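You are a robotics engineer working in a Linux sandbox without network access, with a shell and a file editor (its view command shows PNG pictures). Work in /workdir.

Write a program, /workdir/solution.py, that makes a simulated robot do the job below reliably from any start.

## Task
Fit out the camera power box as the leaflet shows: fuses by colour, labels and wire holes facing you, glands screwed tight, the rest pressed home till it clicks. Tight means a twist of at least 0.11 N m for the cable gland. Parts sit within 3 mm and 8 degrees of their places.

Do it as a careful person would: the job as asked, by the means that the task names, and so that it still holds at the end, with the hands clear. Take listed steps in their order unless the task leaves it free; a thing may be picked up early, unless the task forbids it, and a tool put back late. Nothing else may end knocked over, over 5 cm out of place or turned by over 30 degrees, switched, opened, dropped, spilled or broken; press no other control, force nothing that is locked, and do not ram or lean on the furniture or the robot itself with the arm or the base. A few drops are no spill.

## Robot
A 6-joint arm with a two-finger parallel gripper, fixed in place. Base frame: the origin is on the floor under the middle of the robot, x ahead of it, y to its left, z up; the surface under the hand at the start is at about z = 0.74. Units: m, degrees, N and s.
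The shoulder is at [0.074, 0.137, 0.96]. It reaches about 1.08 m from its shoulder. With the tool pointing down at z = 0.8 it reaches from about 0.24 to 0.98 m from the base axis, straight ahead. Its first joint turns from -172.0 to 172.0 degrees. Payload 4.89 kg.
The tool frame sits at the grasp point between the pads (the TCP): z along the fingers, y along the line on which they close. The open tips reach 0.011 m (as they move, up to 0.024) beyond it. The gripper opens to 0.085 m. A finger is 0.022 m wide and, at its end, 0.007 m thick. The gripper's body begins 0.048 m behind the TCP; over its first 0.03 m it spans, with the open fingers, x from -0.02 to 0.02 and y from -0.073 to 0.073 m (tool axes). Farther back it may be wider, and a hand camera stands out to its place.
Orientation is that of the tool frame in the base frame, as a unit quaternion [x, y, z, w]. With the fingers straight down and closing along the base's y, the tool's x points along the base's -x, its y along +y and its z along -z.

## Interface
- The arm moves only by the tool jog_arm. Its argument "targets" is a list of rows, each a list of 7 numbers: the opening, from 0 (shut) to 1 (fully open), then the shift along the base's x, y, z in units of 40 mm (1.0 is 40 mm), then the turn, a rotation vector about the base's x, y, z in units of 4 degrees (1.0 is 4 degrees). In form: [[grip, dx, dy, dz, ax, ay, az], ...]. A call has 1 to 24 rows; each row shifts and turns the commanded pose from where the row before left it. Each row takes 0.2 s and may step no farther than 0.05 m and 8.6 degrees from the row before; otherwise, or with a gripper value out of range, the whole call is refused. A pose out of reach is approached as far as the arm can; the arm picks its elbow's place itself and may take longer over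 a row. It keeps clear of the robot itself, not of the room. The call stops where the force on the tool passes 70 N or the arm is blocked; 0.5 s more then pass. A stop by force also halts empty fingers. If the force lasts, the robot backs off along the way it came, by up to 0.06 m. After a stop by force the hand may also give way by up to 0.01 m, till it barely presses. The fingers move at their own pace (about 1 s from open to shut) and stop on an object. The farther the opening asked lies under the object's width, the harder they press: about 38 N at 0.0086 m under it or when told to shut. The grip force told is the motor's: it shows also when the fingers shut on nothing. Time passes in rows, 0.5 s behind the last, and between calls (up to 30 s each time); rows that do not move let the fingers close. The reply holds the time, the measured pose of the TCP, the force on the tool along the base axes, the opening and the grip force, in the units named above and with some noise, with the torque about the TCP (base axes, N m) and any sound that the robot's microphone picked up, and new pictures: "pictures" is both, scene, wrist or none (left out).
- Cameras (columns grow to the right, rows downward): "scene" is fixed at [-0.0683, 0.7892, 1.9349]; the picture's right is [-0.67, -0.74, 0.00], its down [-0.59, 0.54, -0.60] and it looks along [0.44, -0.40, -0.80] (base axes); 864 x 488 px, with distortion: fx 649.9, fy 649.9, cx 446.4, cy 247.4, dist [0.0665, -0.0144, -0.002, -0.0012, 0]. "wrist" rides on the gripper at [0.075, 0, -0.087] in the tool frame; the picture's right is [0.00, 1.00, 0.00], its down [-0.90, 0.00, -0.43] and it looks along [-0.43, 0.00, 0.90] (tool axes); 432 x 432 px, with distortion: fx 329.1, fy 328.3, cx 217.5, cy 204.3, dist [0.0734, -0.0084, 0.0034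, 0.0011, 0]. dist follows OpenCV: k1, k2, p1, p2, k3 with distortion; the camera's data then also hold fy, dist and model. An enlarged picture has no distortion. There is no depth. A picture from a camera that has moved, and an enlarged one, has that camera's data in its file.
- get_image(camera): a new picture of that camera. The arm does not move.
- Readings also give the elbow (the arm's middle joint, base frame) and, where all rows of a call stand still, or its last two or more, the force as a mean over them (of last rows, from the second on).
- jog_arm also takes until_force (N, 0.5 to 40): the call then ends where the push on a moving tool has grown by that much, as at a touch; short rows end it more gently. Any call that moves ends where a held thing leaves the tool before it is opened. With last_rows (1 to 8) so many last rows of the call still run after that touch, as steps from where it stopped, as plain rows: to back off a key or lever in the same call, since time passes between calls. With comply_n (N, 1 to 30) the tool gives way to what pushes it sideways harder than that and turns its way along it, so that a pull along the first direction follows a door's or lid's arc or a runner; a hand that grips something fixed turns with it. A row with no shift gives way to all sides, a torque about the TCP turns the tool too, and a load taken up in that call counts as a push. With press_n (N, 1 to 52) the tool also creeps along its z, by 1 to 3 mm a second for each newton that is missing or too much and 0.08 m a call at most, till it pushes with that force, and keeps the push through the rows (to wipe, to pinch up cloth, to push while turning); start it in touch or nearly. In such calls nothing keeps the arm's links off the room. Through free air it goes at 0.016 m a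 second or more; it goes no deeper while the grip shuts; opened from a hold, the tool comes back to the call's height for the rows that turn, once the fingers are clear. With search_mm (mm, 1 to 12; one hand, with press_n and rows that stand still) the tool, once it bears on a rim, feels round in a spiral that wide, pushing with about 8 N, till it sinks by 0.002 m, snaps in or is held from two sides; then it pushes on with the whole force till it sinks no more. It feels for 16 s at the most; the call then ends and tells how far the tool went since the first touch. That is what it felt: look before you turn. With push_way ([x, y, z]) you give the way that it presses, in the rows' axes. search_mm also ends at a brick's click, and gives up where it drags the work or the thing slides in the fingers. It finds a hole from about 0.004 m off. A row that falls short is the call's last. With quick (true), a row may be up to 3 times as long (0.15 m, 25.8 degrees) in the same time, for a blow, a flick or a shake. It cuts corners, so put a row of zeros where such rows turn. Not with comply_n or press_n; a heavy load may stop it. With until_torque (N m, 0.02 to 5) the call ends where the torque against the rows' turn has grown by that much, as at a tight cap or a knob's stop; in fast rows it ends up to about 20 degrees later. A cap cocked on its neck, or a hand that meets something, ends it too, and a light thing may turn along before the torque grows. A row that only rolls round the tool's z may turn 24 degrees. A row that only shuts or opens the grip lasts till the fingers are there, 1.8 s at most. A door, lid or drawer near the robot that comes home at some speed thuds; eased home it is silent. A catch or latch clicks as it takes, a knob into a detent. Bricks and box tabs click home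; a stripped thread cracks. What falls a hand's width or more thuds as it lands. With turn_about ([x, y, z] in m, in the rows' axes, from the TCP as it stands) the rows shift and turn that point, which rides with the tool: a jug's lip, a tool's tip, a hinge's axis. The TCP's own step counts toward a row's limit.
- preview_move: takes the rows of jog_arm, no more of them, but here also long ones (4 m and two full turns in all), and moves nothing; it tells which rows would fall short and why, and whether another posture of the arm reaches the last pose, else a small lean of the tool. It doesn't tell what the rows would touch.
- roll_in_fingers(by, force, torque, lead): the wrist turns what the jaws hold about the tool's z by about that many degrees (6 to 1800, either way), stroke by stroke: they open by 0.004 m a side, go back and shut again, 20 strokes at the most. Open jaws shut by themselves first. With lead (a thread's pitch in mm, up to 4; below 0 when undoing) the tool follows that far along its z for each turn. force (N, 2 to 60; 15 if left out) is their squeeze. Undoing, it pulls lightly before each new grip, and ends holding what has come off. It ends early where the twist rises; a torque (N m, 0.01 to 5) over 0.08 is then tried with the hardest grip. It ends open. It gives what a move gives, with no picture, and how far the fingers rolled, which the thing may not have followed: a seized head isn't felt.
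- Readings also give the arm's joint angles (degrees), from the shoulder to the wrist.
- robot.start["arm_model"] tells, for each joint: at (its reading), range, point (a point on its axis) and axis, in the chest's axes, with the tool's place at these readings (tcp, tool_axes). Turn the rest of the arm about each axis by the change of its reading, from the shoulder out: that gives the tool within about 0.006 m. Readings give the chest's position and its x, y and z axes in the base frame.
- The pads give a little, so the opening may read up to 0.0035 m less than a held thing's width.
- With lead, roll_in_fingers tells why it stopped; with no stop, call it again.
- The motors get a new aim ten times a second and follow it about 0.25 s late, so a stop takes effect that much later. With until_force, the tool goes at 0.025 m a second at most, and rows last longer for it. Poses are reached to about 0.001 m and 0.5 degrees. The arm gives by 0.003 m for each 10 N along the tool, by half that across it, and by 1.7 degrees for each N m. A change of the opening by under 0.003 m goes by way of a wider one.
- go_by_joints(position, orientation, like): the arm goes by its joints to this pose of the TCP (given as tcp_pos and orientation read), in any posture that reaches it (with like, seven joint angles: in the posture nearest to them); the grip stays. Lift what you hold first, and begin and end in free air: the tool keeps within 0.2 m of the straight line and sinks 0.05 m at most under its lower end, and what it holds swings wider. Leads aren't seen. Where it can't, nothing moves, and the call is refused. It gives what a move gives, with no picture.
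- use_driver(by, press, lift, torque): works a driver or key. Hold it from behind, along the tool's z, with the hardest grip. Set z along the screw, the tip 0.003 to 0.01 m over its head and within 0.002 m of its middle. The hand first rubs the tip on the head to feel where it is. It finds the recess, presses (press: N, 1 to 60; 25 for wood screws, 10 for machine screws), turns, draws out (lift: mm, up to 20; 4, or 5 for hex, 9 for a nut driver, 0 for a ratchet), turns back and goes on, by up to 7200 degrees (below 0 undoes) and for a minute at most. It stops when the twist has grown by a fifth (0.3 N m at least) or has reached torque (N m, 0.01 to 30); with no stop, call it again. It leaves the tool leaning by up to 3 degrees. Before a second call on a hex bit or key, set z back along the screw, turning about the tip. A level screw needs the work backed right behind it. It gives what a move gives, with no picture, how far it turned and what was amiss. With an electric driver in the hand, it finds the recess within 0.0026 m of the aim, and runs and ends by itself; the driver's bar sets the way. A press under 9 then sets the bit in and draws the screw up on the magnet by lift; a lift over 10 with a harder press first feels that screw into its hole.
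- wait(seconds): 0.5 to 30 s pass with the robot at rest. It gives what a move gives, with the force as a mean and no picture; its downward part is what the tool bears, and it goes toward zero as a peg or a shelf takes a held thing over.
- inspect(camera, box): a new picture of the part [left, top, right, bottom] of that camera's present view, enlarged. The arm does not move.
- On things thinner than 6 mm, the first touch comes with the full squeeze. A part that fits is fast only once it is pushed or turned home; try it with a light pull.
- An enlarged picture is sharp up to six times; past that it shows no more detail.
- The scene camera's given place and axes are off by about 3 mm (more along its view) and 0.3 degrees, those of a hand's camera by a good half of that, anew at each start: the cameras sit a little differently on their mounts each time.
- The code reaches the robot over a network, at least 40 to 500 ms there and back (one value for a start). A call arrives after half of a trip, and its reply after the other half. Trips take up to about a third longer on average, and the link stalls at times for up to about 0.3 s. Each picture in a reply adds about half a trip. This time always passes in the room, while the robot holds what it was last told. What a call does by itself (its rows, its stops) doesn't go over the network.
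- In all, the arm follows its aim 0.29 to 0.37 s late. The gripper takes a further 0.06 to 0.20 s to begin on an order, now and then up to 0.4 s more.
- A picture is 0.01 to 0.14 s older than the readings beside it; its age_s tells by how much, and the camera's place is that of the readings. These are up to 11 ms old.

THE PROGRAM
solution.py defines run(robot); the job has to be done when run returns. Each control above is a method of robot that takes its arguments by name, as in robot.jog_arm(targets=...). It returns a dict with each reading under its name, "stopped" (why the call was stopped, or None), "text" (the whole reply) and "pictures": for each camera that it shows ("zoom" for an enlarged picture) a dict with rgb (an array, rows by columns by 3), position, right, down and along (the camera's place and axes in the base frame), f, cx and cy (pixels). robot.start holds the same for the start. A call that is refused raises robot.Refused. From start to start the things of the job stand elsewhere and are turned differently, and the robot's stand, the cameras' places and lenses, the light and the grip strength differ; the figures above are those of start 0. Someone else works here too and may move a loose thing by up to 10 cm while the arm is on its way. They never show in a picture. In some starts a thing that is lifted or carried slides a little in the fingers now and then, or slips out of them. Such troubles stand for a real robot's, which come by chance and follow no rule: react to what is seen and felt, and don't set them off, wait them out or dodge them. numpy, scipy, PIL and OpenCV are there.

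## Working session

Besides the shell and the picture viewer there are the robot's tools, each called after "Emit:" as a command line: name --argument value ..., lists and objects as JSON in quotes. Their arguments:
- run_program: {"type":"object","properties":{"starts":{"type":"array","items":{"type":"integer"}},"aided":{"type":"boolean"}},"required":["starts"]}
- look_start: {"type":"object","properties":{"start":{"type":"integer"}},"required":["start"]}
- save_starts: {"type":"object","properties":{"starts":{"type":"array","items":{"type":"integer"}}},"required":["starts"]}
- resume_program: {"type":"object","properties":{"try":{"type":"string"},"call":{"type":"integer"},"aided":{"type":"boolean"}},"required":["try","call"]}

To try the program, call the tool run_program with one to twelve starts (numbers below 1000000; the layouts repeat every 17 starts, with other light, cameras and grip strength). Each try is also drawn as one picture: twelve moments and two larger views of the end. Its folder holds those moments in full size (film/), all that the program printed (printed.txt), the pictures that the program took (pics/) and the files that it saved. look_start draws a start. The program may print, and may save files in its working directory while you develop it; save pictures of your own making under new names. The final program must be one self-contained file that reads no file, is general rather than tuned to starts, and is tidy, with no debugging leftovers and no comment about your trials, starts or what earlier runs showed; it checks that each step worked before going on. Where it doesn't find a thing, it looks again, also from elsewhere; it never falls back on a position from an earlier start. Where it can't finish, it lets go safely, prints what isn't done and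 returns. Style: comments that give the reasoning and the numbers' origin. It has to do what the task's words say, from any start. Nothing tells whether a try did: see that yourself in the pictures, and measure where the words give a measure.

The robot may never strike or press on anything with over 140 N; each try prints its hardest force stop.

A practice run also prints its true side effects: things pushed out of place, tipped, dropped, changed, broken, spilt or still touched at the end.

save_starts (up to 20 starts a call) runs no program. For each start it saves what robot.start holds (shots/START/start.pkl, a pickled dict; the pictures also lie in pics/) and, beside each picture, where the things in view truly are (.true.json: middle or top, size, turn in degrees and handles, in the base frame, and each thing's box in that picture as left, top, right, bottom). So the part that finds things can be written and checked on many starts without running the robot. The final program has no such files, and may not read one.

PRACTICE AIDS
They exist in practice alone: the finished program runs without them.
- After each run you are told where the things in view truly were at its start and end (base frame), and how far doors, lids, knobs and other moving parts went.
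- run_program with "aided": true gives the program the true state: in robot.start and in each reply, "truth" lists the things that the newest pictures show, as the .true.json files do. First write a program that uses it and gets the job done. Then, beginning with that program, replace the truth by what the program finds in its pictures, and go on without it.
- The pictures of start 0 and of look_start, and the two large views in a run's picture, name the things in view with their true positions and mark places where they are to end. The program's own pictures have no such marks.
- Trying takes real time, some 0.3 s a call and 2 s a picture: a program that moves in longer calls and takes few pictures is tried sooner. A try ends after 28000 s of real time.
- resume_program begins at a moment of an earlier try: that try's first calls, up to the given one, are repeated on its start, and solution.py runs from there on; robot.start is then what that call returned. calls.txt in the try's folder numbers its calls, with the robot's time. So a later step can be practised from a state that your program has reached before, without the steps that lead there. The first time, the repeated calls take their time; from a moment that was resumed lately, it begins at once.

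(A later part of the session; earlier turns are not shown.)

View /workdir/v/a.png

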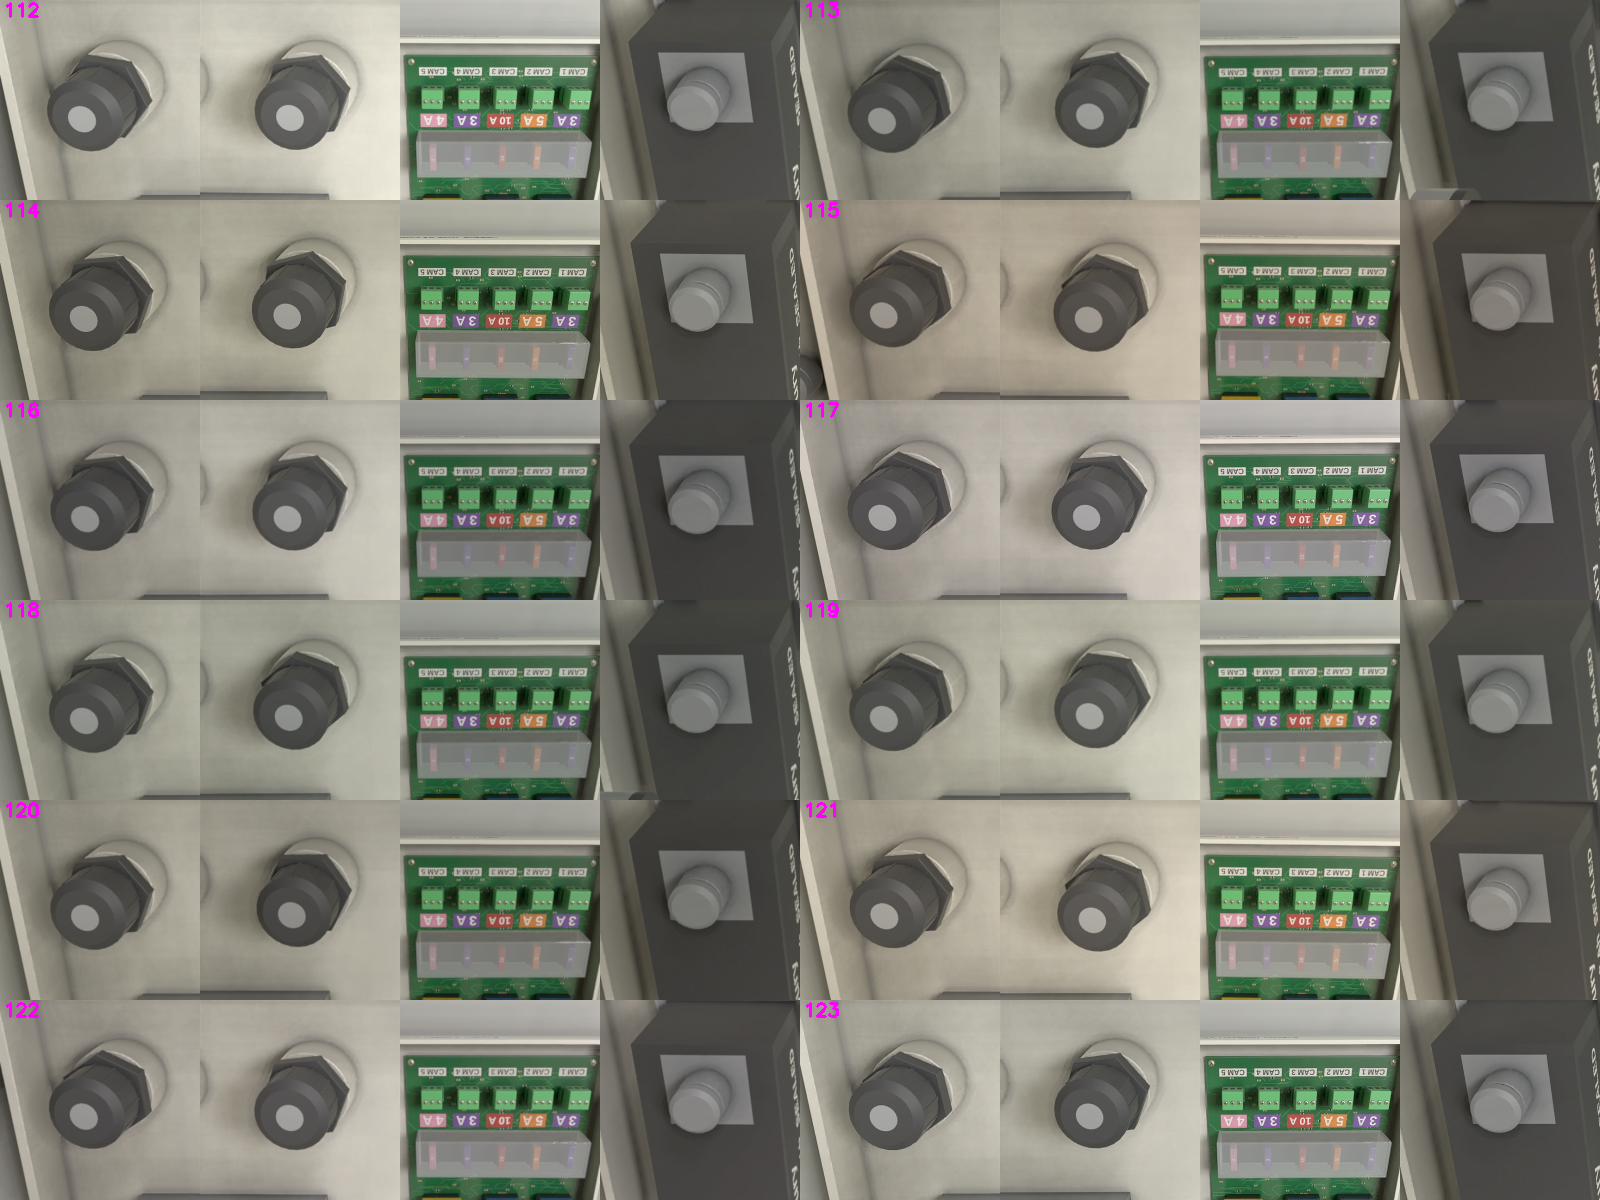

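View /workdir/runs/024_start114/film.png

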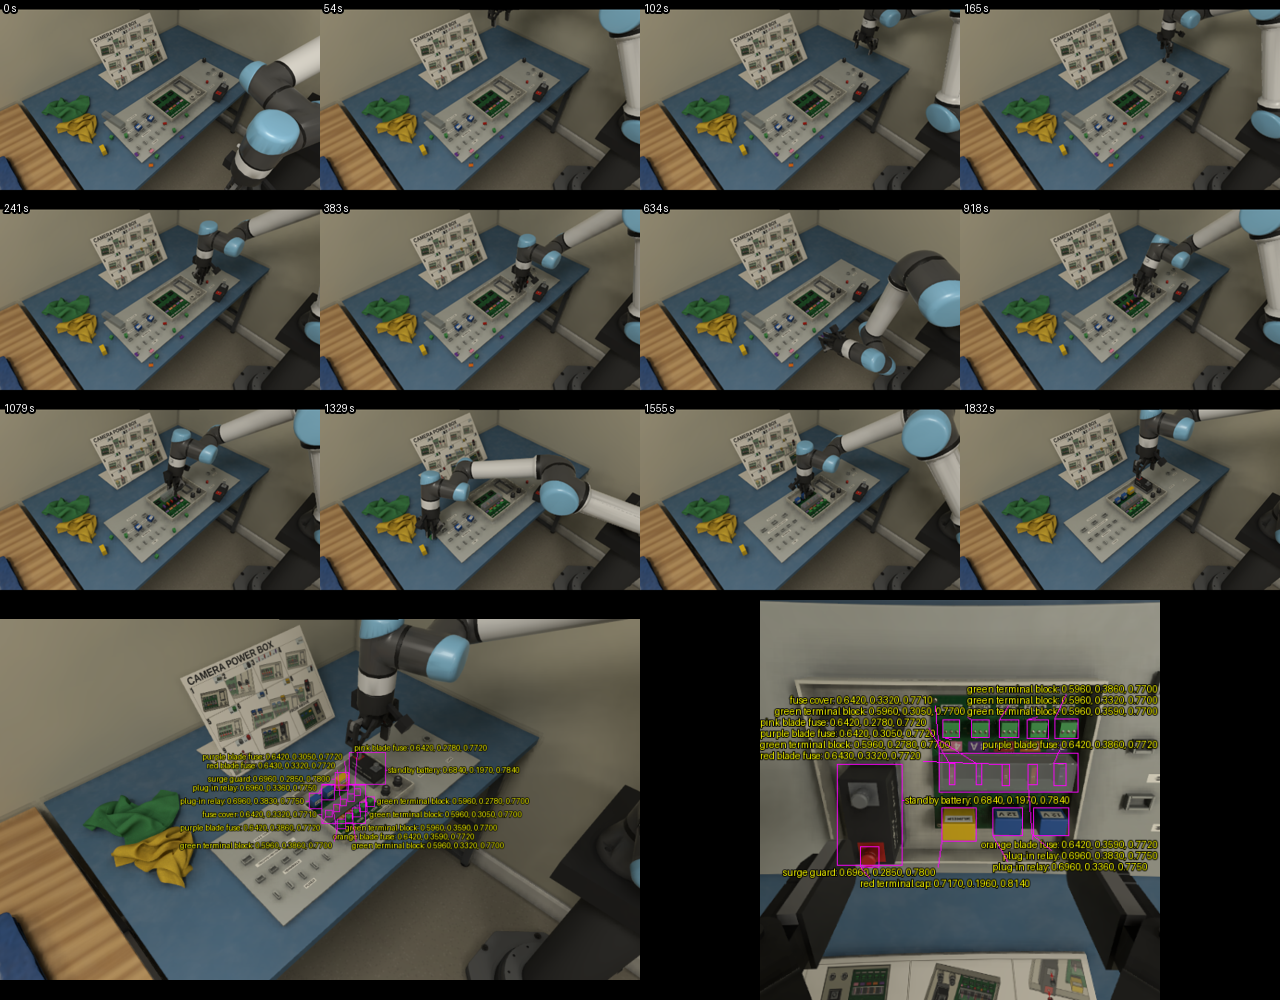

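```bash
cd /workdir; sed -n 620,1090p solution.py
```

```text
    xs, ys, margin = np.arange(-82, 26, 0.5), np.arange(-18, 126, 0.5), 2 * reach
    x, y = np.meshgrid(xs, ys, indexing='ij')
    in_column = abs(y[..., None] - np.array(COLUMNS)).min(2) < 10.5
    marked = in_column & ((abs(x - LABEL_X) < 5.5) | (abs(x + 74) < 3))
    template = np.float32(~marked & ((abs(x - FUSE_X) > 12) | (abs(y - COLUMNS[2]) > 64)))
    wide = [v[0] + 0.5 * np.arange(-margin, len(v) + margin) for v in (xs, ys)]
    for yaw in around(swing, 1.0):
        frame = box @ turned_about(cuboids(BOARD)[0, 0], turn(Z, yaw))
        match = cv2.matchTemplate(view.sample(green, level_grid(frame, *wide, BOARD_TOP)),
                                  template, cv2.TM_CCOEFF_NORMED)
        _, score, _, (column, row) = cv2.minMaxLoc(match)
        if score > best[0]:
            best = score, frame @ pose(np.array([row - margin, column - margin, 0]) * 0.5 * MM)
    return best[1]


def calibrate(views, boxes):
    """The camera's correction and the box's pose that make all views agree.

    Each edge found of a label spans a plane through the lens, in which the
    model's edge has to lie. Also gives the mean distance that is left.
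    """
    marks, planes = board_marks(), []
    for view, box in zip(views, boxes):
        box = refine(marks, box, [view], (1.5, 0.8), resting(box))
        points, sideways, _ = marks.seen_edges(apply(inverse(box), view.eye))
        there, sideways = apply(box, points), sideways @ box[:3, :3].T
        offsets, steps = view.edge_offsets(there, sideways, 0.8 * MM)
        sight = unit(there + offsets[:, None] * sideways - view.eye)
        normals = unit(sideways - sight * dot(sideways, sight)[:, None]) @ view.frame[:3, :3]
        good = view.shows(there) & (steps > 0.8) & (abs(offsets) < 0.9 * MM)
        planes.append((view.given, points[good], normals[good]))

    def unpack(v):
        return (pose(v[:3] * MM, turn(v[3:6], 1)), boxes[0] @ pose(v[6:9] * MM, turn(Z, v[9])))

    def misfit(v):
        correction, box = unpack(v)
        return np.concatenate([dot(apply(inverse(given @ correction) @ box, points), normals) / MM
                               for given, points, normals in planes])

    found = least_squares(misfit, np.zeros(10), loss='soft_l1', f_scale=0.2, diff_step=None)
    return *unpack(found.x), abs(found.fun).mean() * MM


# ------------------------------------------------- fitting shapes to pictures

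def belief(frame, shifts, turns, axes=np.eye(3)):
    """A pose believed to so many mm along, and so many degrees about, the given axes."""
    weights = np.zeros((6, 6))
    weights[:3, :3] = axes / (np.array(shifts) * MM) ** 2 @ axes.T
    weights[3:, 3:] = axes / np.radians(turns) ** 2 @ axes.T
    return frame, weights


def resting(frame):
    """Free to slide and turn on what it stands on, and no more."""
    return belief(frame, (30, 30, 0.02), (0.02, 0.02, 30))


def loose(frame):
    return belief(frame, (10, 10, 5), (15, 15, 30))


def refine(shape, frame, views, reaches, prior):
    """Moves the shape till its edges lie on those of the pictures, sought ever nearer (mm)."""
    believed, trust = prior
    for reach in np.array(reaches) * MM:
        middle, rows, gaps, weights = apply(frame, shape.middle), [], [], []
        for view in views:
            points, sideways, clear = shape.seen_edges(apply(inverse(frame), view.eye))
            points, sideways = apply(frame, points), sideways @ frame[:3, :3].T
            seen = view.shows(points)
            if seen.sum() > 5:
                points, sideways = points[seen], sideways[seen]
                offsets, steps = view.edge_offsets(points, sideways, reach)
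                rows.append(np.c_[sideways, cross(points - middle, sideways)])
                gaps.append(offsets)
                # Neighbours err alike, so a view counts as 20 samples good to 0.1 mm.
                weights.append(ramp(steps, 0.08, 0.6) * np.where(clear[seen], 1, 0.3)
                               * 20 / len(seen) / (0.1 * MM) ** 2)
        if not rows:
            break
        rows, gaps, weights = np.vstack(rows), np.concatenate(gaps), np.concatenate(weights)
        back = np.r_[apply(believed, shape.middle) - middle,
                     np.radians(turn_between(frame, believed))]
        change = np.zeros(6)
        for scale in reach * np.array([1, 0.5, 0.3, 0.25]):
            robust = rows.T * weights / (1 + ((gaps - rows @ change) / scale) ** 2) ** 2
            change = np.linalg.solve(robust @ rows + trust, robust @ gaps + trust @ back)
        frame = shifted(turned_about(middle, turn(np.degrees(change[3:]), 1)) @ frame, change[:3])
    return frame


def outline_scores(kind, orientations, view, point, axes):
    """How well the paint round the point matches the silhouette, by orientation and by shift."""
    shape = kind.shape
    cell = 1.2 * shape.step
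    half = int(shape.radius / cell) + 4
    size, steps = 2 * half + 1, around((2 * half - 3) * cell, cell)
    table = (point + grid(steps, steps) @ axes[:2]).reshape(len(steps), len(steps), 3)
    paint = view.sample(blurred(view.paint(kind.paint), 0.4 * cell / view.pixel_size(point)), table)
    windows = np.lib.stride_tricks.sliding_window_view(paint, (size, size))
    local = np.float32(axes @ orientations.reshape(-1, 3, 3))

    def silhouettes(name):
        faces = shape.faces[shape.paints == name].T
        cells = np.int32(local[:, :2] @ np.float32((faces[:3] - shape.middle[:, None]) / cell) + half + 0.5)
        index = (np.arange(len(local))[:, None] * size + cells[:, 0]) * size + cells[:, 1]
        strip = np.zeros((len(local) * size, size), np.float32)
        strip.flat[index[local[:, 2] @ np.float32(faces[3:]) > 0]] = 1
        return cv2.morphologyEx(strip, cv2.MORPH_CLOSE, np.ones((3, 3)))

    inside = silhouettes(kind.paint)
    # Paint is wanted just inside the outline and not just outside it.
    weights = (inside - 0.9 * blurred(inside, 2.0)) * np.maximum(inside, 1 - silhouettes('any'))
    weights, inside = weights.reshape(len(local), -1), inside.reshape(len(local), -1)
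    scores = weights / (dot(weights, inside)[:, None] + 1e-6) @ windows.reshape(-1, size * size).T
    return scores.reshape(*orientations.shape[:2], *windows.shape[:2]), steps[half:-half]


def rough_fits(kind, views, point):
    """Likely poses from two views. A shift across both lines of sight is the same in both."""
    sights = [unit(view.eye - point) for view in views]
    across = unit(cross(*sights))
    axes = [np.array([across, cross(sight, across), sight]) for sight in sights]
    (first, shifts), (second, _) = (outline_scores(kind, kind.orientations, view, point, frame)
                                    for view, frame in zip(views, axes))
    both, fits = (first.max(3) + second.max(3)) / 2, []
    merit = both.max((1, 2))
    for up in np.argsort(-merit - 0.15 * kind.square)[:7]:
        if merit[up] < max(0.2, 0.6 * merit.max()):
            continue
        yaw, row = np.unravel_index(both[up].argmax(), both[up].shape)
        normals, sums = np.zeros((3, 3)), np.zeros(3)
        for view, scores, frame in zip(views, (first, second), axes):
            ray = unit(point + shifts[[row, scores[up, yaw, row].argmax()]] @ frame[:2] - view.eye)
            normals += np.eye(3) - np.outer(ray, ray)
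            sums += view.eye - ray * (ray @ view.eye)
        rotation = kind.orientations[up, yaw]
        fits.append(pose(np.linalg.solve(normals, sums) - rotation @ kind.shape.middle, rotation))
    return fits


def agreement(kind, frame, views):
    """The shares of the model's edges and of its paint that the pictures confirm."""
    totals = np.zeros((2, 2))
    for view in views:
        eye = apply(inverse(frame), view.eye)
        points, sideways, clear = kind.shape.seen_edges(eye)
        points, sideways = apply(frame, points), sideways @ frame[:3, :3].T
        slack = 0.25 * MM + 1.5 * view.pixel_size(points.mean(0))
        offsets, steps = view.edge_offsets(points, sideways, 2 * slack)
        weights = view.shows(points) * np.where(clear, 1, 0.5)
        totals[0] += weights @ (ramp(steps, 0.05, 0.35) * np.exp(-(offsets / slack) ** 2)), weights.sum()
        points, paints, facing = kind.shape.seen_faces(eye)
        points = apply(frame, points)
        weights = facing * view.shows(points)
        for paint in set(paints) - {'any'}:
            mine = paints == paint
            found = view.sample(view.paint(kind.paint if paint == 'other' else paint), points[None, mine])[0]
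            # Labels, holes and plugs are small but tell which way round the part is.
            share = weights[mine] * (1 if paint == kind.paint else 2)
            totals[1] += share @ (1 - found if paint == 'other' else found), share.sum()
    return totals[:, 0] / (totals[:, 1] + 2)


def merit_of(kind, frame, views):
    """The grey cap is so like the mat that even a true fit confirms only two thirds of its paint."""
    return agreement(kind, frame, views) @ ((0.7, 0.36) if kind is GREY_CAP else (0.5, 0.5))


def within(limits, frame, points, inset=1):
    """Whether the points lie over an area (mm) of the frame."""
    x, y, _ = apply(inverse(frame), points).T / MM
    return ((x > limits[0] + inset) & (x < limits[1] - inset)
            & (y > limits[2] + inset) & (y < limits[3] - inset))


def identify(kind, views, point, bench, guesses=()):
    """Poses of a part of this kind near the point, each with its merit, the best first."""
    shape = kind.shape

    def sunk(frame):
        corners = apply(frame, shape.corners)
        return (bench.ground(corners) - corners[:, 2]).max(initial=0)

    def fitted(frame, reaches=(3, 2.5, 2, 1.5, 1)):
        frame = refine(shape, frame, views, np.array(reaches) * (shape.step / MM) ** 0.5, loose(frame))
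        known = any(np.linalg.norm(apply(frame, kind.body[0]) - part.boxes[0, 0]) < 4.5 * MM
                    for part in bench.parts)
        unlikely = 0.3 * ramp(sunk(frame), 1.5 * MM, 5 * MM) + 0.5 * known + 0.06 * (frame[2, 2] < -0.7)
        return merit_of(kind, frame, views) - unlikely, frame

    def leaning(frame):
        """The pose rolled about its length, and moved a little."""
        middle, length = apply(frame, shape.middle), frame[:3, kind.body[4].argmax()]
        return [shifted(turned_about(middle, turn(length, roll)) @ frame,
                        aside * cross(length, Z) + (sunk(frame) + up) * Z)
                for aside, up, roll in grid(around(8 * MM, 8 * MM), (0, 8 * MM), around(30, 15))]

    def ranked(fits):
        return sorted(fits, key=lambda fit: -fit[0])

    rough = rough_fits(kind, views[-2:], point)
    fits = ranked(map(fitted, [*guesses, *rough]))
    if rough and kind.large and fits[0][0] < 0.78:     # the rough search lays large parts flat
        fits = ranked([*fits, *map(fitted, leaning(rough[0]))])
    if fits:
        fits += [fitted(fits[0][1] @ other, (1.5, 1, 0.7)) for other in kind.lookalikes]
    return ranked(fits)


def follow_slide(kind, frame, view, closing, grounded):
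    """The share of a held part's edges that the view confirms, and the part's pose.

    It can slide and turn in the pads' plane; while grounded, only on the level. One
    picture tells depth to 0.5 mm at best, so the old pose stands unless a change is plain.
    """
    shape, middle = kind.shape, apply(frame, kind.shape.middle)
    across = unit(cross(closing, Z if grounded else view.eye - middle))
    axes = np.c_[across, closing, cross(across, closing)]

    def fitted(start, *trusts):
        for trust in trusts:
            shifts, twist = ((1, 0.3, 0.1), 1) if grounded else ((trust, 0.3, trust), min(5 * trust, 4))
            start = refine(shape, start, [view], (1.5, 1, 0.7, 0.5),
                           belief(start, shifts, (2, twist, 2), axes))
        return agreement(kind, start, [view])[0], start

    edges, found = fitted(frame, 0.3)
    if edges < 0.75:
        starts = [shifted(turned_about(middle, turn(closing, twist)) @ frame, slide * across)
                  for slide, twist in grid(around(6 * MM, 1.5 * MM), around(10, 10))]
        other, slid = max((fitted(start, 1, 2) for start in starts), key=lambda fit: fit[0])
        if other > max(edges + 0.4 * (1 - edges), 0.65):
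            edges, found = other, slid
    moved = np.linalg.norm(apply(found, shape.middle) - middle)
    if edges < 0.65 or (moved < 0.5 * MM and kind.apart(found, frame) < 2.5 and not grounded):
        return edges, frame
    return fitted(found, *[min(moved / MM, 3)] * 2)


def cloths(views, bench):
    """Cuboids over the wide green and yellow patches outside the box."""
    table = level_grid(bench.mat, np.arange(TABLE[0], 400, 5), np.arange(*TABLE[2:4], 5), 5)
    covered = np.zeros(table.shape[:2], bool)
    for view in views:
        paint = view.sample(view.paint('green') + view.paint('yellow'), table) * view.frames(table)
        _, labels, stats, _ = cv2.connectedComponentsWithStats(np.uint8(paint > 0.5))
        covered |= (labels > 0) & (stats[labels, cv2.CC_STAT_AREA] > 200)    # over 50 square cm
    cells = table[::3, ::3][covered[::3, ::3]]
    cells = cells[~within(BOX, bench.box, cells, -20)]
    return placed(pose(cells), cuboids(span(0, 0, 15, 15, -13, 20))).reshape(-1, 5, 3)


def sightings(kind, views, bench):
    """Blots of the kind's paint and outline, as (strength, place, eye), the strongest first."""
    cell, found = 2.5, []
    xs, ys = np.arange(TABLE[0], 300, cell), np.arange(TABLE[2] + 15, TABLE[3] - 15, cell)
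    table = level_grid(bench.mat, xs, ys, kind.shape.middle[2] / MM - 4)
    width = np.sort(kind.body[4])[:2].mean() / MM / cell       # half the blot's width, in cells
    for view in views:
        pixels = np.float32(view.project(table))
        paint = cv2.remap(view.paint(kind.paint), pixels, None, cv2.INTER_LINEAR)
        blot = blurred(paint, 0.8 * width) - blurred(paint, 2.2 * width)
        peaks = (blot > 0.15) & (blot == cv2.dilate(blot, np.ones((int(2 * width) | 1,) * 2)))
        # More of the paint all round means a cloth or the board rather than a part.
        crowding = cv2.blur(paint, (int(12 * width),) * 2)[peaks]
        for place, crowd in zip(table[peaks], crowding):
            sight = unit(view.eye - place)
            axes = np.array([unit(cross(X, sight)), unit(cross(sight, cross(X, sight))), sight])
            scores, shifts = outline_scores(kind, kind.orientations[kind.square], view, place, axes)
            best = np.unravel_index(scores.argmax(), scores.shape)
            # The part is where the ray through the blot first comes near the ground.
            ray = view.hit(view.project(place + shifts[list(best[2:])] @ axes[:2]),
                           place[2] + np.arange(64, -7, -2)[:, None] * MM)
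            place = ray[np.argmax(ray[:, 2] - bench.ground(ray) < kind.shape.middle[2])]
            core = place + grid([-1, 1], [-1, 1], [0]) * kind.shape.radius / 4    # the frame may cut it
            if view.shows(core).any() and within(TABLE, bench.mat, place):
                found.append((scores.max() - 0.5 * crowd - 0.15 * within(BOX, bench.box, place),
                              place, view.eye))
    return sorted(found, key=lambda sighting: -sighting[0])


# ---------------------------------------------------------------- the robot

OPEN = 0.085
DOWN = np.diag([-1.0, 1.0, -1.0])      # the tool's axes with the fingers straight down
MOUNT = pose((0.075, 0, -0.0873), turn(Y, -25.5) @ turn(Z, 90))     # the camera, as the task gives it


def tip(width):
    """How far the fingertips reach past the TCP: they swing on links 57.5 mm long."""
    return np.sqrt(0.0575 ** 2 - (width / 2 - 0.0057) ** 2) - 0.0332


def fingers(width, inner=None):
    """Both fingers as cuboids in the tool frame, swept from an inner width to this one."""
    a, b, t = (width if inner is None else inner) / 2 / MM, width / 2 / MM, tip(width) / MM
    # The pad, the finger that tapers behind it, and the linkage.
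    parts = [(11, a, b + 7.5, t - 38, t), (8, a + 6, b + 17, t - 17, t - 5),
             (9, a + 6, b + 24, t - 30, t - 17), (14, a + 3, b + 33, t - 42, t - 30),
             (20, a + 1, max(b + 33, 66), -100, t - 42)]
    return cuboids(*[(-x, x, side * y0, side * y1, z0, z1)
                     for x, y0, y1, z0, z1 in parts for side in (-1, 1)])


# Palm, housing, camera, the block opposite it, and the wrist, each with a few mm to spare.
HAND_BODY = cuboids((-21, 21, -42, 42, -80, -48), (-40, 40, -42, 42, -190, -78),
                    (35, 104, -20, 20, -123, -76), (-64, -35, -20, 20, -122, -70),
                    (-50, 50, -50, 50, -305, -190))


class Arm:
    """Kinematics of the six joints, in the posture that the arm starts in.

    A pose is also told as a 'stance': the base's turn, the first wrist joint's
    distance and height, the wrist's pitch, and the last two joints' angles.
    Every pose on the straight way between two stances can be reached.
    """

    def __init__(self, start):
        model, chest = start['arm_model'], np.array(start['chest position'])
        points, sideways = np.array(model['point']), np.array(model['axis'][1])
        tcp, along = np.array(model['tcp']), np.array(model['axis'][6])
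        # The wrist's centre is where the last two axes meet.
        self.hand = (tcp - points[5]) @ along
        centre = tcp - self.hand * along
        links = np.diff([*points[[1, 3, 4]], centre], axis=0)
        links -= np.outer(links @ sideways, sideways)
        self.upper, self.fore, self.wrist = np.linalg.norm(links, axis=1)
        self.base = chest + points[0]
        self.offset = (centre - points[0]) @ sideways

    def stance(self, tools):
        along = tools[..., :3, 2]
        centre = tools[..., :3, 3] - self.hand * along - self.base
        distance = np.maximum(np.hypot(centre[..., 0], centre[..., 1]), self.offset)
        swing = np.arctan2(centre[..., 1], centre[..., 0]) - np.arcsin(self.offset / distance)
        ahead, left = self._plane(swing)
        link = unit(cross(along, left))
        joint = centre - self.wrist * link
        roll = np.arctan2(-dot(tools[..., :3, 0], cross(along, link)), -dot(tools[..., :3, 0], link))
        return np.stack([swing, dot(joint, ahead), joint[..., 2],
                         np.arctan2(link[..., 2], dot(link, ahead)),
                         np.arcsin(np.clip(dot(along, left), -1, 1)), roll], -1)

    @staticmethod
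    def _plane(swing):
        c, s = np.cos(swing)[..., None], np.sin(swing)[..., None]
        return c * X + s * Y, c * Y - s * X

    def _wrist(self, stances):
        ahead, left = self._plane(stances[..., 0])
        link = np.cos(stances[..., 3:4]) * ahead + np.sin(stances[..., 3:4]) * Z
        joint = self.base + stances[..., 1:2] * ahead + self.offset * left + stances[..., 2:3] * Z
        return pose(joint, np.stack([link, left, cross(link, left)], -1))

    def tool(self, stances):
        link, left, up, joint = np.moveaxis(self._wrist(stances)[..., :3, :], -1, 0)
        lean, roll = stances[..., 4:5], stances[..., 5:6]
        along = np.sin(lean) * left - np.cos(lean) * up
        x = -np.cos(roll) * link - np.sin(roll) * cross(along, link)
        return pose(joint + self.wrist * link + self.hand * along,
                    np.stack([x, cross(along, x), along], -1))

    def reaches(self, tools, spare=0.0):
        """Within the joints' ranges, and short of the stretched elbow; spare 1 keeps further in.

        By preview_move, the hand meets the arm when the wrist is drawn in to 0.2 m,
        and the camera meets the wrist at a lean of -1 radian.
        """
        swing, distance, height, pitch, lean, roll = np.moveaxis(self.stance(tools), -1, 0)
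        return ((np.hypot(distance, height) < self.upper + self.fore - (5 + 7 * spare) * MM)
                & (distance > 0.23) & (abs(swing) < 2.4) & (abs(pitch) < 1.4)
                & (lean > -0.92) & (lean < 1.2) & (abs(roll) < np.radians(169 - 7 * spare)))

    def bodies(self, tools, hand):
        """The hand's cuboids and, last, the two wrist housings, at each of the tool's poses."""
        housings = cuboids((-65, 60, -55, 55, -55, 55), (-55, 55, -190, -50, -55, 55))
        return np.concatenate([placed(tools, np.vstack([hand, HAND_BODY])),
                               placed(self._wrist(self.stance(tools)), housings)], -3)


class Hand:
    """Moves the tool and takes its pictures."""

    def __init__(self, robot):
        self.robot, self.arm = robot, Arm(robot.start)
        self.sounds, self.offsets = '', []
        self.pops = []           # where the tool was when a catch was heard to let go
        self._take(robot.start)
        self.opening = self.width
        self.correction, self.white = np.eye(4), 160
        self.lens = View(robot.get_image(camera='wrist')['pictures']['wrist'])

    def _take(self, reply):
        self.reply, self.width = reply, reply['width']
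        self.tool = pose(reply['tcp_pos'] + np.median(self.offsets or [0], axis=0),
                         Rotation.from_quat(reply['orientation']).as_matrix())
        self.force = np.array(reply.get('mean force', reply['force']))
        heard = str(reply.get('heard', ''))
        self.sounds += heard
        if 'pop' in heard:
            self.pops.append(self.tool[:3, 3])
        return reply

    @property
    def clicked(self):
        """Whether something has snapped home, and not popped out again."""
        return self.sounds.rfind('snap') > self.sounds.rfind('pop')

    @property
    def holding(self):
        return self.width > self.opening + 2.5 * MM

    def call(self, control, **arguments):
        try:
            return self._take(getattr(self.robot, control)(**arguments))
        except self.robot.Refused as refusal:
            raise Setback(f'the robot refused a move: {refusal}') from None

    def row(self, shift=(0, 0, 0), degrees=(0, 0, 0)):
        return [float(v) for v in (np.clip(self.opening / OPEN, 0, 1), *np.divide(shift, 0.04),
                                   *np.divide(degrees, 4))]

    def jog(self, rows, **options):
        for first in range(0, len(rows), 24):
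            reply = self.call('jog_arm', targets=rows[first:first + 24], **options)
            if reply['stopped'] or 'out of reach' in reply['text']:
                return False
        return True

    def follow(self, tools, stride=0.045, **options):
        """Goes through the poses, counted from the measured one; False if it was stopped."""
        rows, last = [], self.tool
        for tool in tools:
            shift, degrees = tool[:3, 3] - last[:3, 3], turn_between(last, tool)
            count = int(max(np.linalg.norm(shift) / stride, np.linalg.norm(degrees) / 8.5)) + 1
            rows += [self.row(shift / count, degrees / count)] * count
            last = tool
        # Two still rows let the arm come to rest, and make the force reading a mean.
        return self.jog(rows + [self.row()] * 2, **options)

    def settle(self, tool, weights=1):
        """The arm stops up to 3 mm off its aim but reads true, so the rest is made up.

        The joints' play is worth 0.5 mm at the tool; full corrections would rattle in it.
        """
        for share in (0.9, 0.7, 0.7, 0.7, 0.7):
            error = tool[:3, 3] - self.tool[:3, 3]
            if np.linalg.norm(error * weights) < 0.6 * MM:
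                break
            self.follow([shifted(self.tool, share * error)])

    def grip(self, opening):
        self.opening = np.clip(opening, 0, OPEN)
        self.jog([self.row()])

    def look(self, point=None, radius=None, window=None):
        """An enlarged picture of a ball round a point, or of a window of the camera's view."""
        if window is None:
            self.lens.frame = self.tool @ MOUNT @ self.correction
            full = self.lens.size.min()
            half = np.clip(radius / self.lens.pixel_size(point), full / 12, full / 2)
            middle = np.clip(self.lens.project(point), half, self.lens.size - half)
            window = [*(middle - half), *(middle + half)]
        reply = self.robot.inspect(camera='wrist', box=[int(round(v)) for v in window])
        view = View(reply['pictures']['zoom'], self.correction, self.white)
        # The TCP reads a steady millimetre off the camera's place, by which all else is measured.
```

```bash
cd /workdir; sed -n 1090,1560p solution.py
```

```text
        # The TCP reads a steady millimetre off the camera's place, by which all else is measured.
        self.tool = view.given @ inverse(MOUNT)
        self.offsets.append(self.tool[:3, 3] - self.reply['tcp_pos'])
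        view.blockers = placed(self.tool, np.vstack([fingers(self.width + 3 * MM), HAND_BODY[:1]]))
        return view

    def aimed(self, point, distance, axes, pixel=(216, 130)):
        """The tool's pose that shows the point at a pixel, by default above the fingers."""
        camera = MOUNT @ self.correction
        sight = unit(np.r_[(pixel - self.lens.centre) / self.lens.focal, 1])
        return pose(point - axes @ apply(camera, sight * distance), axes)


# ---------------------------------------------------------------- the bench

def frame_of(x, y, length, width, wall, top):
    """Four walls round an opening."""
    return ([span(x + side * (length - wall) / 2, y, wall, width, 0, top) for side in (-1, 1)]
            + [span(x, y + side * (width - wall) / 2, length, wall, 0, top) for side in (-1, 1)])


TABLE = (-225, 575, -615, 610, -50, MAT[4])
BOX, FLOOR = span(0, 0, 200, 270, 0, 30), span(0, 0, 200, 270, 0, 3)
WALLS = cuboids(*frame_of(0, 0, 200, 270, 3, BOX[5]))
# The holders on the mat: for fuses, terminal blocks, modules and glands.
HOLDERS = ([span(x, y, 22, 8, 0, 8.5) for x, y in FUSE_HOLDERS]
           + [span(-35, y, 13, 20, 0, 8.5) for _, y in FUSE_HOLDERS]
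           + [span(30, y, 18, 28, 0, 8.5) for y in (205, 270, 335)]
           + [span(10, y, *size, 0, 8.5) for y in (-290, -340) for size in ((24, 14), (14, 24))])
# The room's walls, the next table, and the space that the leaning leaflet may take up.
SURROUNDINGS = [(-900, 900, -700, -612, -50, 1500), (570, 700, -900, 900, -50, 1500),
                (-400, 575, 610, 1200, -50, 20), (255, 500, -290, 250, -8, 120),
                (290, 500, -290, 250, 0, 320)]
FURNITURE = cuboids(TABLE, MAT, *HOLDERS, *SURROUNDINGS)
CASE = np.vstack([WALLS, cuboids(
    FLOOR, BOARD, *frame_of(*TRAY, 103.4, 50, 2.5, 24.4),
    span(FUSE_X, COLUMNS[2], 24, 128, 0, 13.3),
    *[span(FUSE_X, y, 21.4, 7.5, 0, 21.2) for y in COLUMNS],
    *[span(TERMINAL_X, y, 10.3, 17.5, 0, 17.3) for y in COLUMNS],
    *[span(MODULE_X, y, 20, 30, 0, 17) for y in (SURGE_Y, *RELAY_YS)],
    *[span(BOSS_X, y, *size, 0, BOSS_TOP)           # round, and 26 mm across
      for y in BOSS_YS for size in ((26, 14), (22, 22), (14, 26))])])
STAND = cuboids((-200, 200, -220, 220, 0, 1060))    # the robot's own, in the base frame


class Bench:
    """What is known of the box's place and of the parts.

    The box stands loose; the mat's frame is the one that the box was first found in.
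    """

    def __init__(self, box):
        self.box, self.mat, self.parts, self.cloths = box, box, [], cuboids()
        self.ceiling = 75        # mm; the hand travels above the fitted caps, which end 73 mm up

    def add(self, part):
        """A battery that has tipped over is righted by way of its end, so the hand must keep higher."""
        self.parts.append(part)
        if part.kind is BATTERY and part.frame[2, 2] < 0.7:
            self.ceiling = 2 * BATTERY.shape.radius / MM

    def point(self, x, y, z):
        return apply(self.box, np.array([x, y, z]) * MM)

    def ground(self, points):
        """The height, at each point, of the table, mat, floor, board or large fitted part."""
        slabs = np.vstack([placed(self.mat, cuboids(MAT)), placed(self.box, cuboids(FLOOR, BOARD))]
                          + [part.boxes[:1] for part in self.parts if part.seated and part.kind.large])
        local = dot(points[..., None, None, :] - slabs[:, :1], slabs[:, 1:3])
        return np.where((abs(local) < slabs[:, 4, :2] - MM).all(-1), slabs[:, 0, 2] + slabs[:, 4, 2],
                        self.mat[2, 3] + MAT[4] * MM).max(-1)

    def obstacles(self, *but):
        """The table first, the mat second, then everything else."""
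        return np.vstack([placed(self.mat, FURNITURE), placed(self.box, CASE), STAND]
                         + [part.boxes for part in self.parts if part not in but])

    def loose(self, kind=None):
        return [part for part in self.parts if not part.seated and kind in (None, part.kind)]

    def travel_obstacles(self):
        airspace = cuboids(*SURROUNDINGS, (-500, 600, -700, 900, -50, self.ceiling))
        return np.vstack([placed(self.mat, airspace), STAND])


# ---------------------------------------------------------- getting around

GIVE = 0.45 * MM       # the aim's sink for each newton pressed: the arm's 0.3 mm and half again


def free_way(tool):
    """The steepest way up that keeps in the plane of the pads."""
    closing = tool[:3, 1]
    return unit(Z - closing * closing[2])


class Pilot(Hand):
    """Brings the hand from place to place above the bench."""

    def __init__(self, robot):
        super().__init__(robot)
        self.bench, self.load = None, cuboids()

    def room(self, tools, enough=15 * MM):
        bodies = self.arm.bodies(tools, np.vstack([fingers(max(self.width, self.opening)), self.load]))
        return clearance(bodies, self.bench.travel_obstacles(), enough)

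    def route(self, goal):
        """Poses one row apart that lead to the goal, lifted and drawn in as far as needed."""
        ends = self.arm.stance(np.array([self.tool, goal]))
        needed = np.minimum(self.room(np.array([self.tool, goal])), 0)
        stride = 0.025 if len(self.load) else 0.044       # a part is carried gently
        for lift, draw in sorted(grid([0, 0.02, 0.05, 0.1, 0.2, 0.3], [0, 0.08, 0.2]), key=sum):
            vias = ends + [0, -draw, lift, 0, 0, 0]
            stretch = self.arm.upper + self.arm.fore - 5 * MM
            vias[:, 1] = np.clip(vias[:, 1], np.minimum(ends[:, 1], 0.3),
                                 np.sqrt(stretch ** 2 - vias[:, 2] ** 2))
            tools = self.arm.tool(np.vstack([np.linspace(ends[0], vias[0], 10),
                                             np.linspace(*vias, 60), np.linspace(vias[1], ends[1], 10)]))
            if (self.room(tools) > np.repeat([needed[0], 0, needed[1]], [10, 60, 10]) - 2 * MM).all():
                turns = Rotation.from_matrix(tools[:, :3, :3])
                rows = np.r_[0, np.cumsum(1e-9 + np.maximum(
                    np.linalg.norm(np.diff(tools[:, :3, 3], axis=0), axis=1) / stride,
                    np.degrees((turns[1:] * turns[:-1].inv()).magnitude()) / 8.2))]
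                stops = np.linspace(0, rows[-1], int(rows[-1]) + 2)[1:]
                places = np.array([np.interp(stops, rows, v) for v in tools[:, :3, 3].T]).T
                return list(pose(places, Slerp(rows, turns)(stops).as_matrix()))
        raise Setback('there is no free way for the hand')

    def travel(self, goal):
        if not self.follow(self.route(goal)):
            raise Setback('the part slipped out on the way' if len(self.load) and not self.holding
                          else f"the arm did not arrive ({self.reply['stopped'] or 'out of reach'})")

    def vantages(self, point, distance, pixels, yaw, pitch=0, stubborn=1.0, dislike=None):
        """Poses of one orientation that show the point at each of the pixels.

        They keep as near to the yaw and pitch as the arm's reach allows, and as
        the cost that `dislike` puts on places of the lens.
        """
        leans = grid(around(48, 8), around(48, 8), around(180, 30)[1:])
        axes = (Rotation.from_rotvec(leans * [1, 1, 0], degrees=True)
                * Rotation.from_rotvec((leans + yaw) * Z, degrees=True)).as_matrix()
        tools = np.stack([self.aimed(point, distance, axes @ turn(Y, pitch) @ DOWN, pixel)
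                          for pixel in pixels], 1)
        cost = np.hypot(*leans[:, :2].T) + stubborn * abs(leans[:, 2])
        if dislike:
            cost += sum(dislike(eyes) for eyes in np.swapaxes((tools @ MOUNT)[..., :3, 3], 0, 1))
        tools = tools[cost.argsort()]
        for group in tools[self.arm.reaches(tools, 1).all(1)]:
            if self.room(group).min() > 0:
                return sorted(group, key=lambda tool: np.linalg.norm((tool - self.tool)[:3, 3]))
        raise Setback('the camera cannot be brought there')

    def heading(self):
        """The tool's turn about the vertical."""
        return np.degrees(np.arctan2(-self.tool[0, 1], self.tool[1, 1]))

    def above(self, tool, way=Z):
        """The pose from which the tool comes straight in: hand and load clear of every part."""
        bodies = self.arm.bodies(tool, np.vstack([fingers(min(self.width, self.opening)), self.load]))
        lift = self.bench.point(0, 0, self.bench.ceiling + 5)[2] - bottom_of(bodies)
        return shifted(tool, way * max(lift, 0) / way[2])

    def feel(self, tool, force=5.0, stride=5 * MM):
        """Goes straight to the pose, but stops at a touch; True if it touched."""
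        return not self.follow([tool], stride, until_force=force)

    def press(self, tool, force):
        """Presses down on the pose with that force, at 5 mm a second, and eases off again."""
        self.feel(shifted(tool, -Z * (force * GIVE + 2 * MM)), force, 1 * MM)
        self.relax()

    def relax(self):
        """Takes the load off the arm, which would spring forward when the fingers open."""
        if self.force[2] > 2.5 and self.reply['stopped']:
            self.follow([])                # after a stop the load fades by itself
        for _ in range(3):
            if self.force[2] > 2.5:
                self.follow([shifted(self.tool, Z * GIVE * 0.8 * self.force[2])])

    def rise(self, steps=(2, 6, 12)):
        """Draws back gently through these distances (mm), then up to the height of travel."""
        way = free_way(self.tool)
        goal = self.above(self.tool, way)
        if goal[2, 3] > self.tool[2, 3] + 2 * MM:
            self.follow([shifted(self.tool, way * step * MM) for step in steps] + [goal], 0.02)


# --------------------------------------------------- finding the box and parts

LABELS = (-52, COLUMNS[2], BOARD_TOP)      # the middle of the board's two rows of labels


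class Scout:
    """Looks for the box and the parts, and keeps the bench's record of them."""

    def __init__(self, pilot):
        self.pilot, self.fuse_kinds = pilot, []
        if not any(box is not None and self.calibrate(box) for box in map(rough_box, self.overviews())):
            raise Setback('the box was not found')
        self.bench = pilot.bench
        self.stock = {**STOCK, **Counter(self.fuse_kinds)}

    def overviews(self):
        """The first pictures, then more from on high with the arm swung to either side."""
        pilot = self.pilot
        yield from map(View, pilot.robot.start['pictures'].values())
        for swing in (0, 0.5, -0.5, 1.0):
            high = np.array([swing, 0.35, 0.4, 0, 0, 0])
            pilot.follow(pilot.arm.tool(np.linspace(pilot.arm.stance(pilot.tool), high, 12)))
            for camera in ('wrist', 'scene'):
                yield View(pilot.robot.get_image(camera=camera)['pictures'][camera])

    def calibrate(self, box):
        """Looks at the board's labels from all round; False if the box is not there."""
        pilot, views, boxes = self.pilot, [], []
        bench = pilot.bench = Bench(box)
        # A pure shift tells the camera's roll from the box's turn, turns tell its
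        # offsets from the box's, and near and far views tell its offsets from its tilt.
        for yaw, pitch, column, distance in (
                (0, 0, 100, 0.27), (0, 0, 332, 0.27), (80, 0, 216, 0.2), (0, 24, 216, 0.2),
                (0, -22, 216, 0.22), (-80, 0, 216, 0.2), (0, 10, 216, 0.48)):
            middle = bench.point(*LABELS)
            pilot.travel(pilot.vantages(middle, distance, [(column, 125)], yaw, pitch)[0])
            view = pilot.look(middle, (76 if views else 95) * MM)
            box = locate_labels(view, bench.box, 1 if views else 8)
            if box is not None:
                bench.box, bench.mat, views, boxes = box, box, views + [view], boxes + [box]
            elif not views:
                return False
        if len(views) < 5:
            return False
        pilot.correction, bench.box, misfit = calibrate(views, boxes)
        bench.mat = bench.box
        # The mat round the box is the white by which colours are judged.
        wide = pilot.look(window=(0, 0, 432, 432))
        mat = level_grid(bench.box, [-145, -130, -115, 115, 130], around(200, 10), 0).reshape(-1, 3)
        pilot.white = np.median(wide.sample(wide.rgb, mat[None, wide.shows(mat)])[0], 0)
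        for view in views:
            view.frame, view.white = view.given @ pilot.correction, pilot.white
        labels = [level_grid(bench.box, LABEL_X + around(4, 1), y + around(9, 1), BOARD_TOP)
                  for y in COLUMNS]
        self.fuse_kinds = [max(FUSES.values(), key=lambda kind: sum(
            view.sample(view.paint(kind.paint), label).mean() for view in views)) for label in labels]
        return misfit < 0.3 * MM

    def track_box(self, point):
        """Looks at the labels, and the point, from the front; follows the box if it has moved."""
        pilot, bench = self.pilot, self.bench
        pilot.opening, box = OPEN, bench.box
        for distance, swing, reach in ((0.3, 2, 10), (0.5, 40, 110), (0.3, 3, 10)):
            middle = apply(box, np.array(LABELS) * MM)
            pilot.travel(pilot.vantages((2 * middle + point) / 3, distance, [(216, 165)], 0)[0])
            view = self.look(middle, (70 + reach) * MM)
            found = locate_labels(view, box, swing, reach)
            if found is not None and reach == 10:
                box = refine(board_marks(), found, [view], (1.5, 0.8), resting(found))
                moved = abs(placed(box, WALLS) - placed(bench.box, WALLS))[:, 0].max()
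                if moved > 0.6 * MM:          # less is within the error of one picture
                    for part in bench.parts:
                        if part.seated:
                            part.frame = box @ inverse(bench.box) @ part.frame
                    bench.box = box
                return
            box = box if found is None else found

    def missing(self, kind):
        return self.stock[kind] - sum(part.kind is kind for part in self.bench.parts)

    def screens(self, *but):
        """What may stand between the lens and a part."""
        return np.vstack([placed(self.bench.box, WALLS)]
                         + [part.boxes for part in self.bench.parts if part not in but])

    def look(self, point, radius, *but):
        view = self.pilot.look(point, radius)
        view.blockers = np.vstack([view.blockers, self.screens(*but)])
        return view

    def scan(self, points, yaw=0, distance=0.45):
        """Two wide pictures from above each point: the halves of the view beyond the fingers."""
        pilot, views = self.pilot, []
        pilot.opening = OPEN
        for point in points:
            with suppress(Setback):
                pilot.travel(pilot.vantages(point, distance, [(216, 117)], yaw, 10)[0])
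                views += [pilot.look(window=(left, 0, left + 235, 235)) for left in (0, 197)]
        return views

    def survey(self, again=0):
        """Scans the whole bench; when repeated, from other places."""
        ys = np.array([-390, -130, 130, 390] if again % 2 == 0 else [-500, -260, 0, 260, 500])
        points = apply(self.bench.mat, np.vstack([grid([-120], ys, [0]), grid([110], -ys, [0])]) * MM)
        views = self.scan(points, (0, 30, -30)[again % 3])
        self.bench.cloths = cloths(views, self.bench)
        self.take_stock(views, 0.45 - 0.08 * min(again, 2))

    def take_stock(self, views, least):
        """Forgets parts that are gone, then measures blots stronger than `least` till none is missing."""
        for part in self.bench.loose():
            shown = [view for view in views if view.shows(part.corners).all()
                     and not behind(part.middle[None], view.eye, self.screens(part))[0]]
            if shown and max(agreement(part.kind, part.frame, [view])[1] for view in shown) < 0.5:
                self.bench.parts.remove(part)
        for kind in self.stock:
            tried = []
            for strength, place, eye in sightings(kind, views, self.bench) if self.missing(kind) > 0 else ():
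                if strength < least or self.missing(kind) <= 0 or len(tried) > self.stock[kind] + 3:
                    break
                known = np.vstack([cuboids()] + [part.boxes for part in self.bench.parts])
                if not (behind(place[None] - 0.01 * (eye - place), eye, known)[0]
                        or any(np.linalg.norm(place - other) < kind.shape.radius for other in tried)):
                    tried.append(place)
                    with suppress(Setback):
                        self.measure(kind, place)

    def find_again(self, part):
        """Looks for a part where it was last known, then round there, then everywhere."""
        kind, point = part.kind, part.middle
        self.bench.parts.remove(part)
        point[2] = min(point[2], self.bench.ground(point) + 25 * MM)
        with suppress(Setback):
            self.measure(kind, point, [part.frame])
        if self.missing(kind) > 0:
            self.take_stock(self.scan([point - 0.06 * X, point + 0.06 * X]), 0.4)
        if self.missing(kind) > 0:
            self.survey(1)

    def measure(self, kind, point, guesses=()):
        """Finds the part near the point from pairs of slanting views, and puts it on record."""
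        pilot, radius, views, fits = self.pilot, kind.shape.radius, [], []
        pilot.opening = OPEN
        distance, column = (0.34, 105) if kind.large else (0.26, 60)
        # Glare can make one fuse look like another, and the red cap shares a fuse's colour.
        alike = [RED_CAP, *FUSES.values()]
        kinds = [other for other in alike if other in self.stock] if kind in alike else [kind]

        def dislike(eyes):
            """Views that something blocks, and views that have been had."""
            samples = point + grid([-0.4, 0.4], [-0.4, 0.4], [0]) * radius
            return (sum(12 * behind(eyes, sample, self.screens()) for sample in samples)
                    + sum(ramp(angle(eyes - point, view.eye - point), 30, 0) * 30 for view in views))

        for _ in range(3):
            for tool in pilot.vantages(point, distance, [(column, 175), (432 - column, 175)],
                                       pilot.heading(), stubborn=0.1, dislike=dislike):
                pilot.travel(tool)
                views.append(self.look(point, 1.3 * radius + 14 * MM))
            fits = sorted([(*fit, other) for other in kinds for fit in identify(
                other, views, point, self.bench, guesses if other is kind else ())],
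                key=lambda fit: -fit[0])
            if not fits or fits[0][0] < 0.5:
                return
            merit, frame, kind = fits[0]
            point, guesses = apply(frame, kind.shape.middle), [frame]
            rival = max([m for m, f, other in fits if other is not kind or kind.apart(f, frame) > 25],
                        default=0)
            if merit > 0.78 and merit - rival > 0.035:
                break
        if merit > 0.68:
            self.bench.add(Part(kind, self.settled(kind, frame, views)))

    def settled(self, kind, frame, views):
        """A part that lies all but flat on the ground lies quite flat."""
        shape = kind.shape
        if kind.folds == 12:        # a cap's roll is free: make its x axis level
            frame = frame @ pose(axes=turn(Z, np.degrees(np.arctan2(-frame[2, 0], frame[2, 1]))))
        up = max(np.vstack([frame[:3, :3].T, -frame[:3, :3].T]), key=lambda axis: axis[2])
        corners = apply(frame, shape.corners)
        if (angle(up, Z) < (1.5 if kind.large else 4.5)
                and (corners[:, 2] - self.bench.ground(corners)).min() < 2 * MM):
            frame = turned_about(apply(frame, shape.middle), righting(up)) @ frame
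            frame = refine(shape, frame, views, (1, 0.7), belief(frame, (5, 5, 5), (0.01, 0.01, 10)))
        return frame


# --------------------------------------------------------------- planning grips

PAD = 11 * MM          # half a finger's width
SKIM = 0.4 * MM        # how near a fingertip may come to anything
# What juts out of a gripped face and would keep a pad off it, from that face's middle.
COLLAR = grid(around(8 * MM, 4 * MM), [13 * MM - GLAND.body[0, 2]])
POSTS = np.vstack([circle(x, 0, 0, 5, 8) for x in (-POST, POST)])[:, :2] * MM


def play(kind):
    """How much wider than the part the fingers open."""
    return (10 if kind.large else 5) * MM


def jaws(kind, width):
    """The room that the fingers need to close on that width."""
    return fingers(width + play(kind), width)


@lru_cache(maxsize=None)
def ways_to_hold(kind):
    """Poses of the tool in the part's frame, with the width held and a cost for a poor hold."""
    thin, light = kind in FUSES.values(), kind is not BATTERY      # the battery is held deep
    closings = [turn(Z, a) @ X for a in range(0, 360, 30 if kind.round else 90)]
    holds, widths, costs = [], [], []
    for closing in closings + [Z, -Z] * (thin or kind is BATTERY):
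        middle, half = kind.body[0], kind.body[4].copy()
        endways = abs(closing[2]) > 0.5
        if endways and thin:                      # from a fuse's head to the tips of its blades
            middle, half[2], half[0] = kind.shape.middle, kind.shape.middle[2], 7 * MM
        up = Y if endways else Z
        side = cross(closing, up)
        # A round part touches the pads along a line; a strip stands for it.
        width, wide = (2 * half[0], 4 * MM) if kind.round else (2 * abs(closing) @ half, abs(side) @ half)
        if width + play(kind) > OPEN:
            continue
        high, shares = abs(up) @ half, (np.arange(12) - 5.5) / 6
        face = grid(shares * wide, shares * high) @ np.array([side, up])
        for tilt in range(-180, 180, 3 if thin else 5 if kind.large else 10):
            along = -turn(closing, tilt) @ up
            x = cross(closing, along)
            near = (face @ along).min()
            depths = np.arange(3 * MM, min(3 * MM - 2 * near, 31 * MM), (1 if thin else 2) * MM)
            offsets = grid(around(12 * MM, 1.5 * MM) if thin else around(0.7 * wide + 5 * MM, 4 * MM),
                           near + depths)
            touch = (ramp(PAD - abs(face @ x - offsets[:, :1]), -0.5 * MM, 0.5 * MM)
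                     * ramp(offsets[:, 1:] - face @ along, -0.5 * MM, 0.5 * MM))
            area = touch.mean(1) * 4 * wide * high / MM ** 2
            good = area > (200 if kind.large else 14 if thin else 40)
            if kind is GLAND or (kind is BATTERY and endways):
                juts = (COLLAR if kind is GLAND else POSTS) @ np.array([side, up])
                good &= ~((abs(juts @ x - offsets[:, :1]) < PAD + MM)
                          & (juts @ along < offsets[:, 1:] + MM)).any(1)
            lopsided = abs(touch[good] @ (face @ side)) / touch[good].sum(1) / MM
            offsets = offsets[good]
            holds.append(pose(middle + (offsets - [0, tip(width)]) @ np.array([x, along]),
                              np.c_[x, closing, along]))
            widths.append(np.full(good.sum(), round(width, 5)))
            costs.append(40 / np.sqrt(area[good]) + (2 if kind.round else 0.3) * lopsided + 4 * endways
                         + 0.03 * (abs(offsets[:, 0]) + light * (offsets[:, 1] - near)) / MM)
    return np.concatenate(holds), np.concatenate(widths), np.concatenate(costs)


def ways_to_pinch(part):
    """The like for slight and slanting holds on a part as it lies, in the base frame."""
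    shape, tools, widths, costs = part.kind.shape, [], [], []
    points = apply(part.frame, shape.faces[:, :3]) - part.middle
    normals = shape.faces[:, 3:] @ part.frame[:3, :3].T
    for yaw, roll, tilt in grid(np.arange(0, 360, 7.5), around(10, 10), around(45, 15)):
        axes = turn(Z, yaw) @ turn(X, roll) @ turn(Y, tilt) @ DOWN
        (x, y, z), facing = (points @ axes).T, normals @ axes[:, 1]
        if facing.max() < 0.95:                   # friction holds a face that slants by 18 degrees
            continue
        offsets = grid(around(15 * MM, 3 * MM), z.min() + np.array([2.5, 4, 6, 9, 12, 15]) * MM)
        between = (abs(x - offsets[:, :1]) < PAD) & (z < offsets[:, 1:])
        low, high = np.where(between, y, 1).min(1), np.where(between, y, -1).max(1)
        area = (shape.step / MM) ** 2 * np.minimum(
            (between & (facing < -0.95) & (y < low[:, None] + 2.5 * MM)).sum(1),
            (between & (facing > 0.95) & (y > high[:, None] - 2.5 * MM)).sum(1))
        good = (area > 12) & (high - low < OPEN - 5 * MM)
        width = np.round(2 * (high - low)[good], 3) / 2
        places = np.c_[offsets[good, 0], (high + low)[good] / 2, offsets[good, 1] - tip(width)]
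        tools.append(pose(part.middle + places @ axes.T, axes))
        widths.append(width)
        costs.append(30 / np.sqrt(area[good]) + (tilt / 30) ** 2)
    return np.concatenate(tools), np.concatenate(widths), np.concatenate(costs)


Grip = namedtuple('Grip', 'cost hold width')
NO_GRIP = Grip(np.inf, None, None)
# A pose of a part with what stands round it (None: an empty table anywhere in
# reach), and the tool's lean, in degrees, that costs one point there.
Site = namedtuple('Site', 'frame obstacles lean')
Move = namedtuple('Move', 'cost grip target final')      # the cost is that of all moves to come
```

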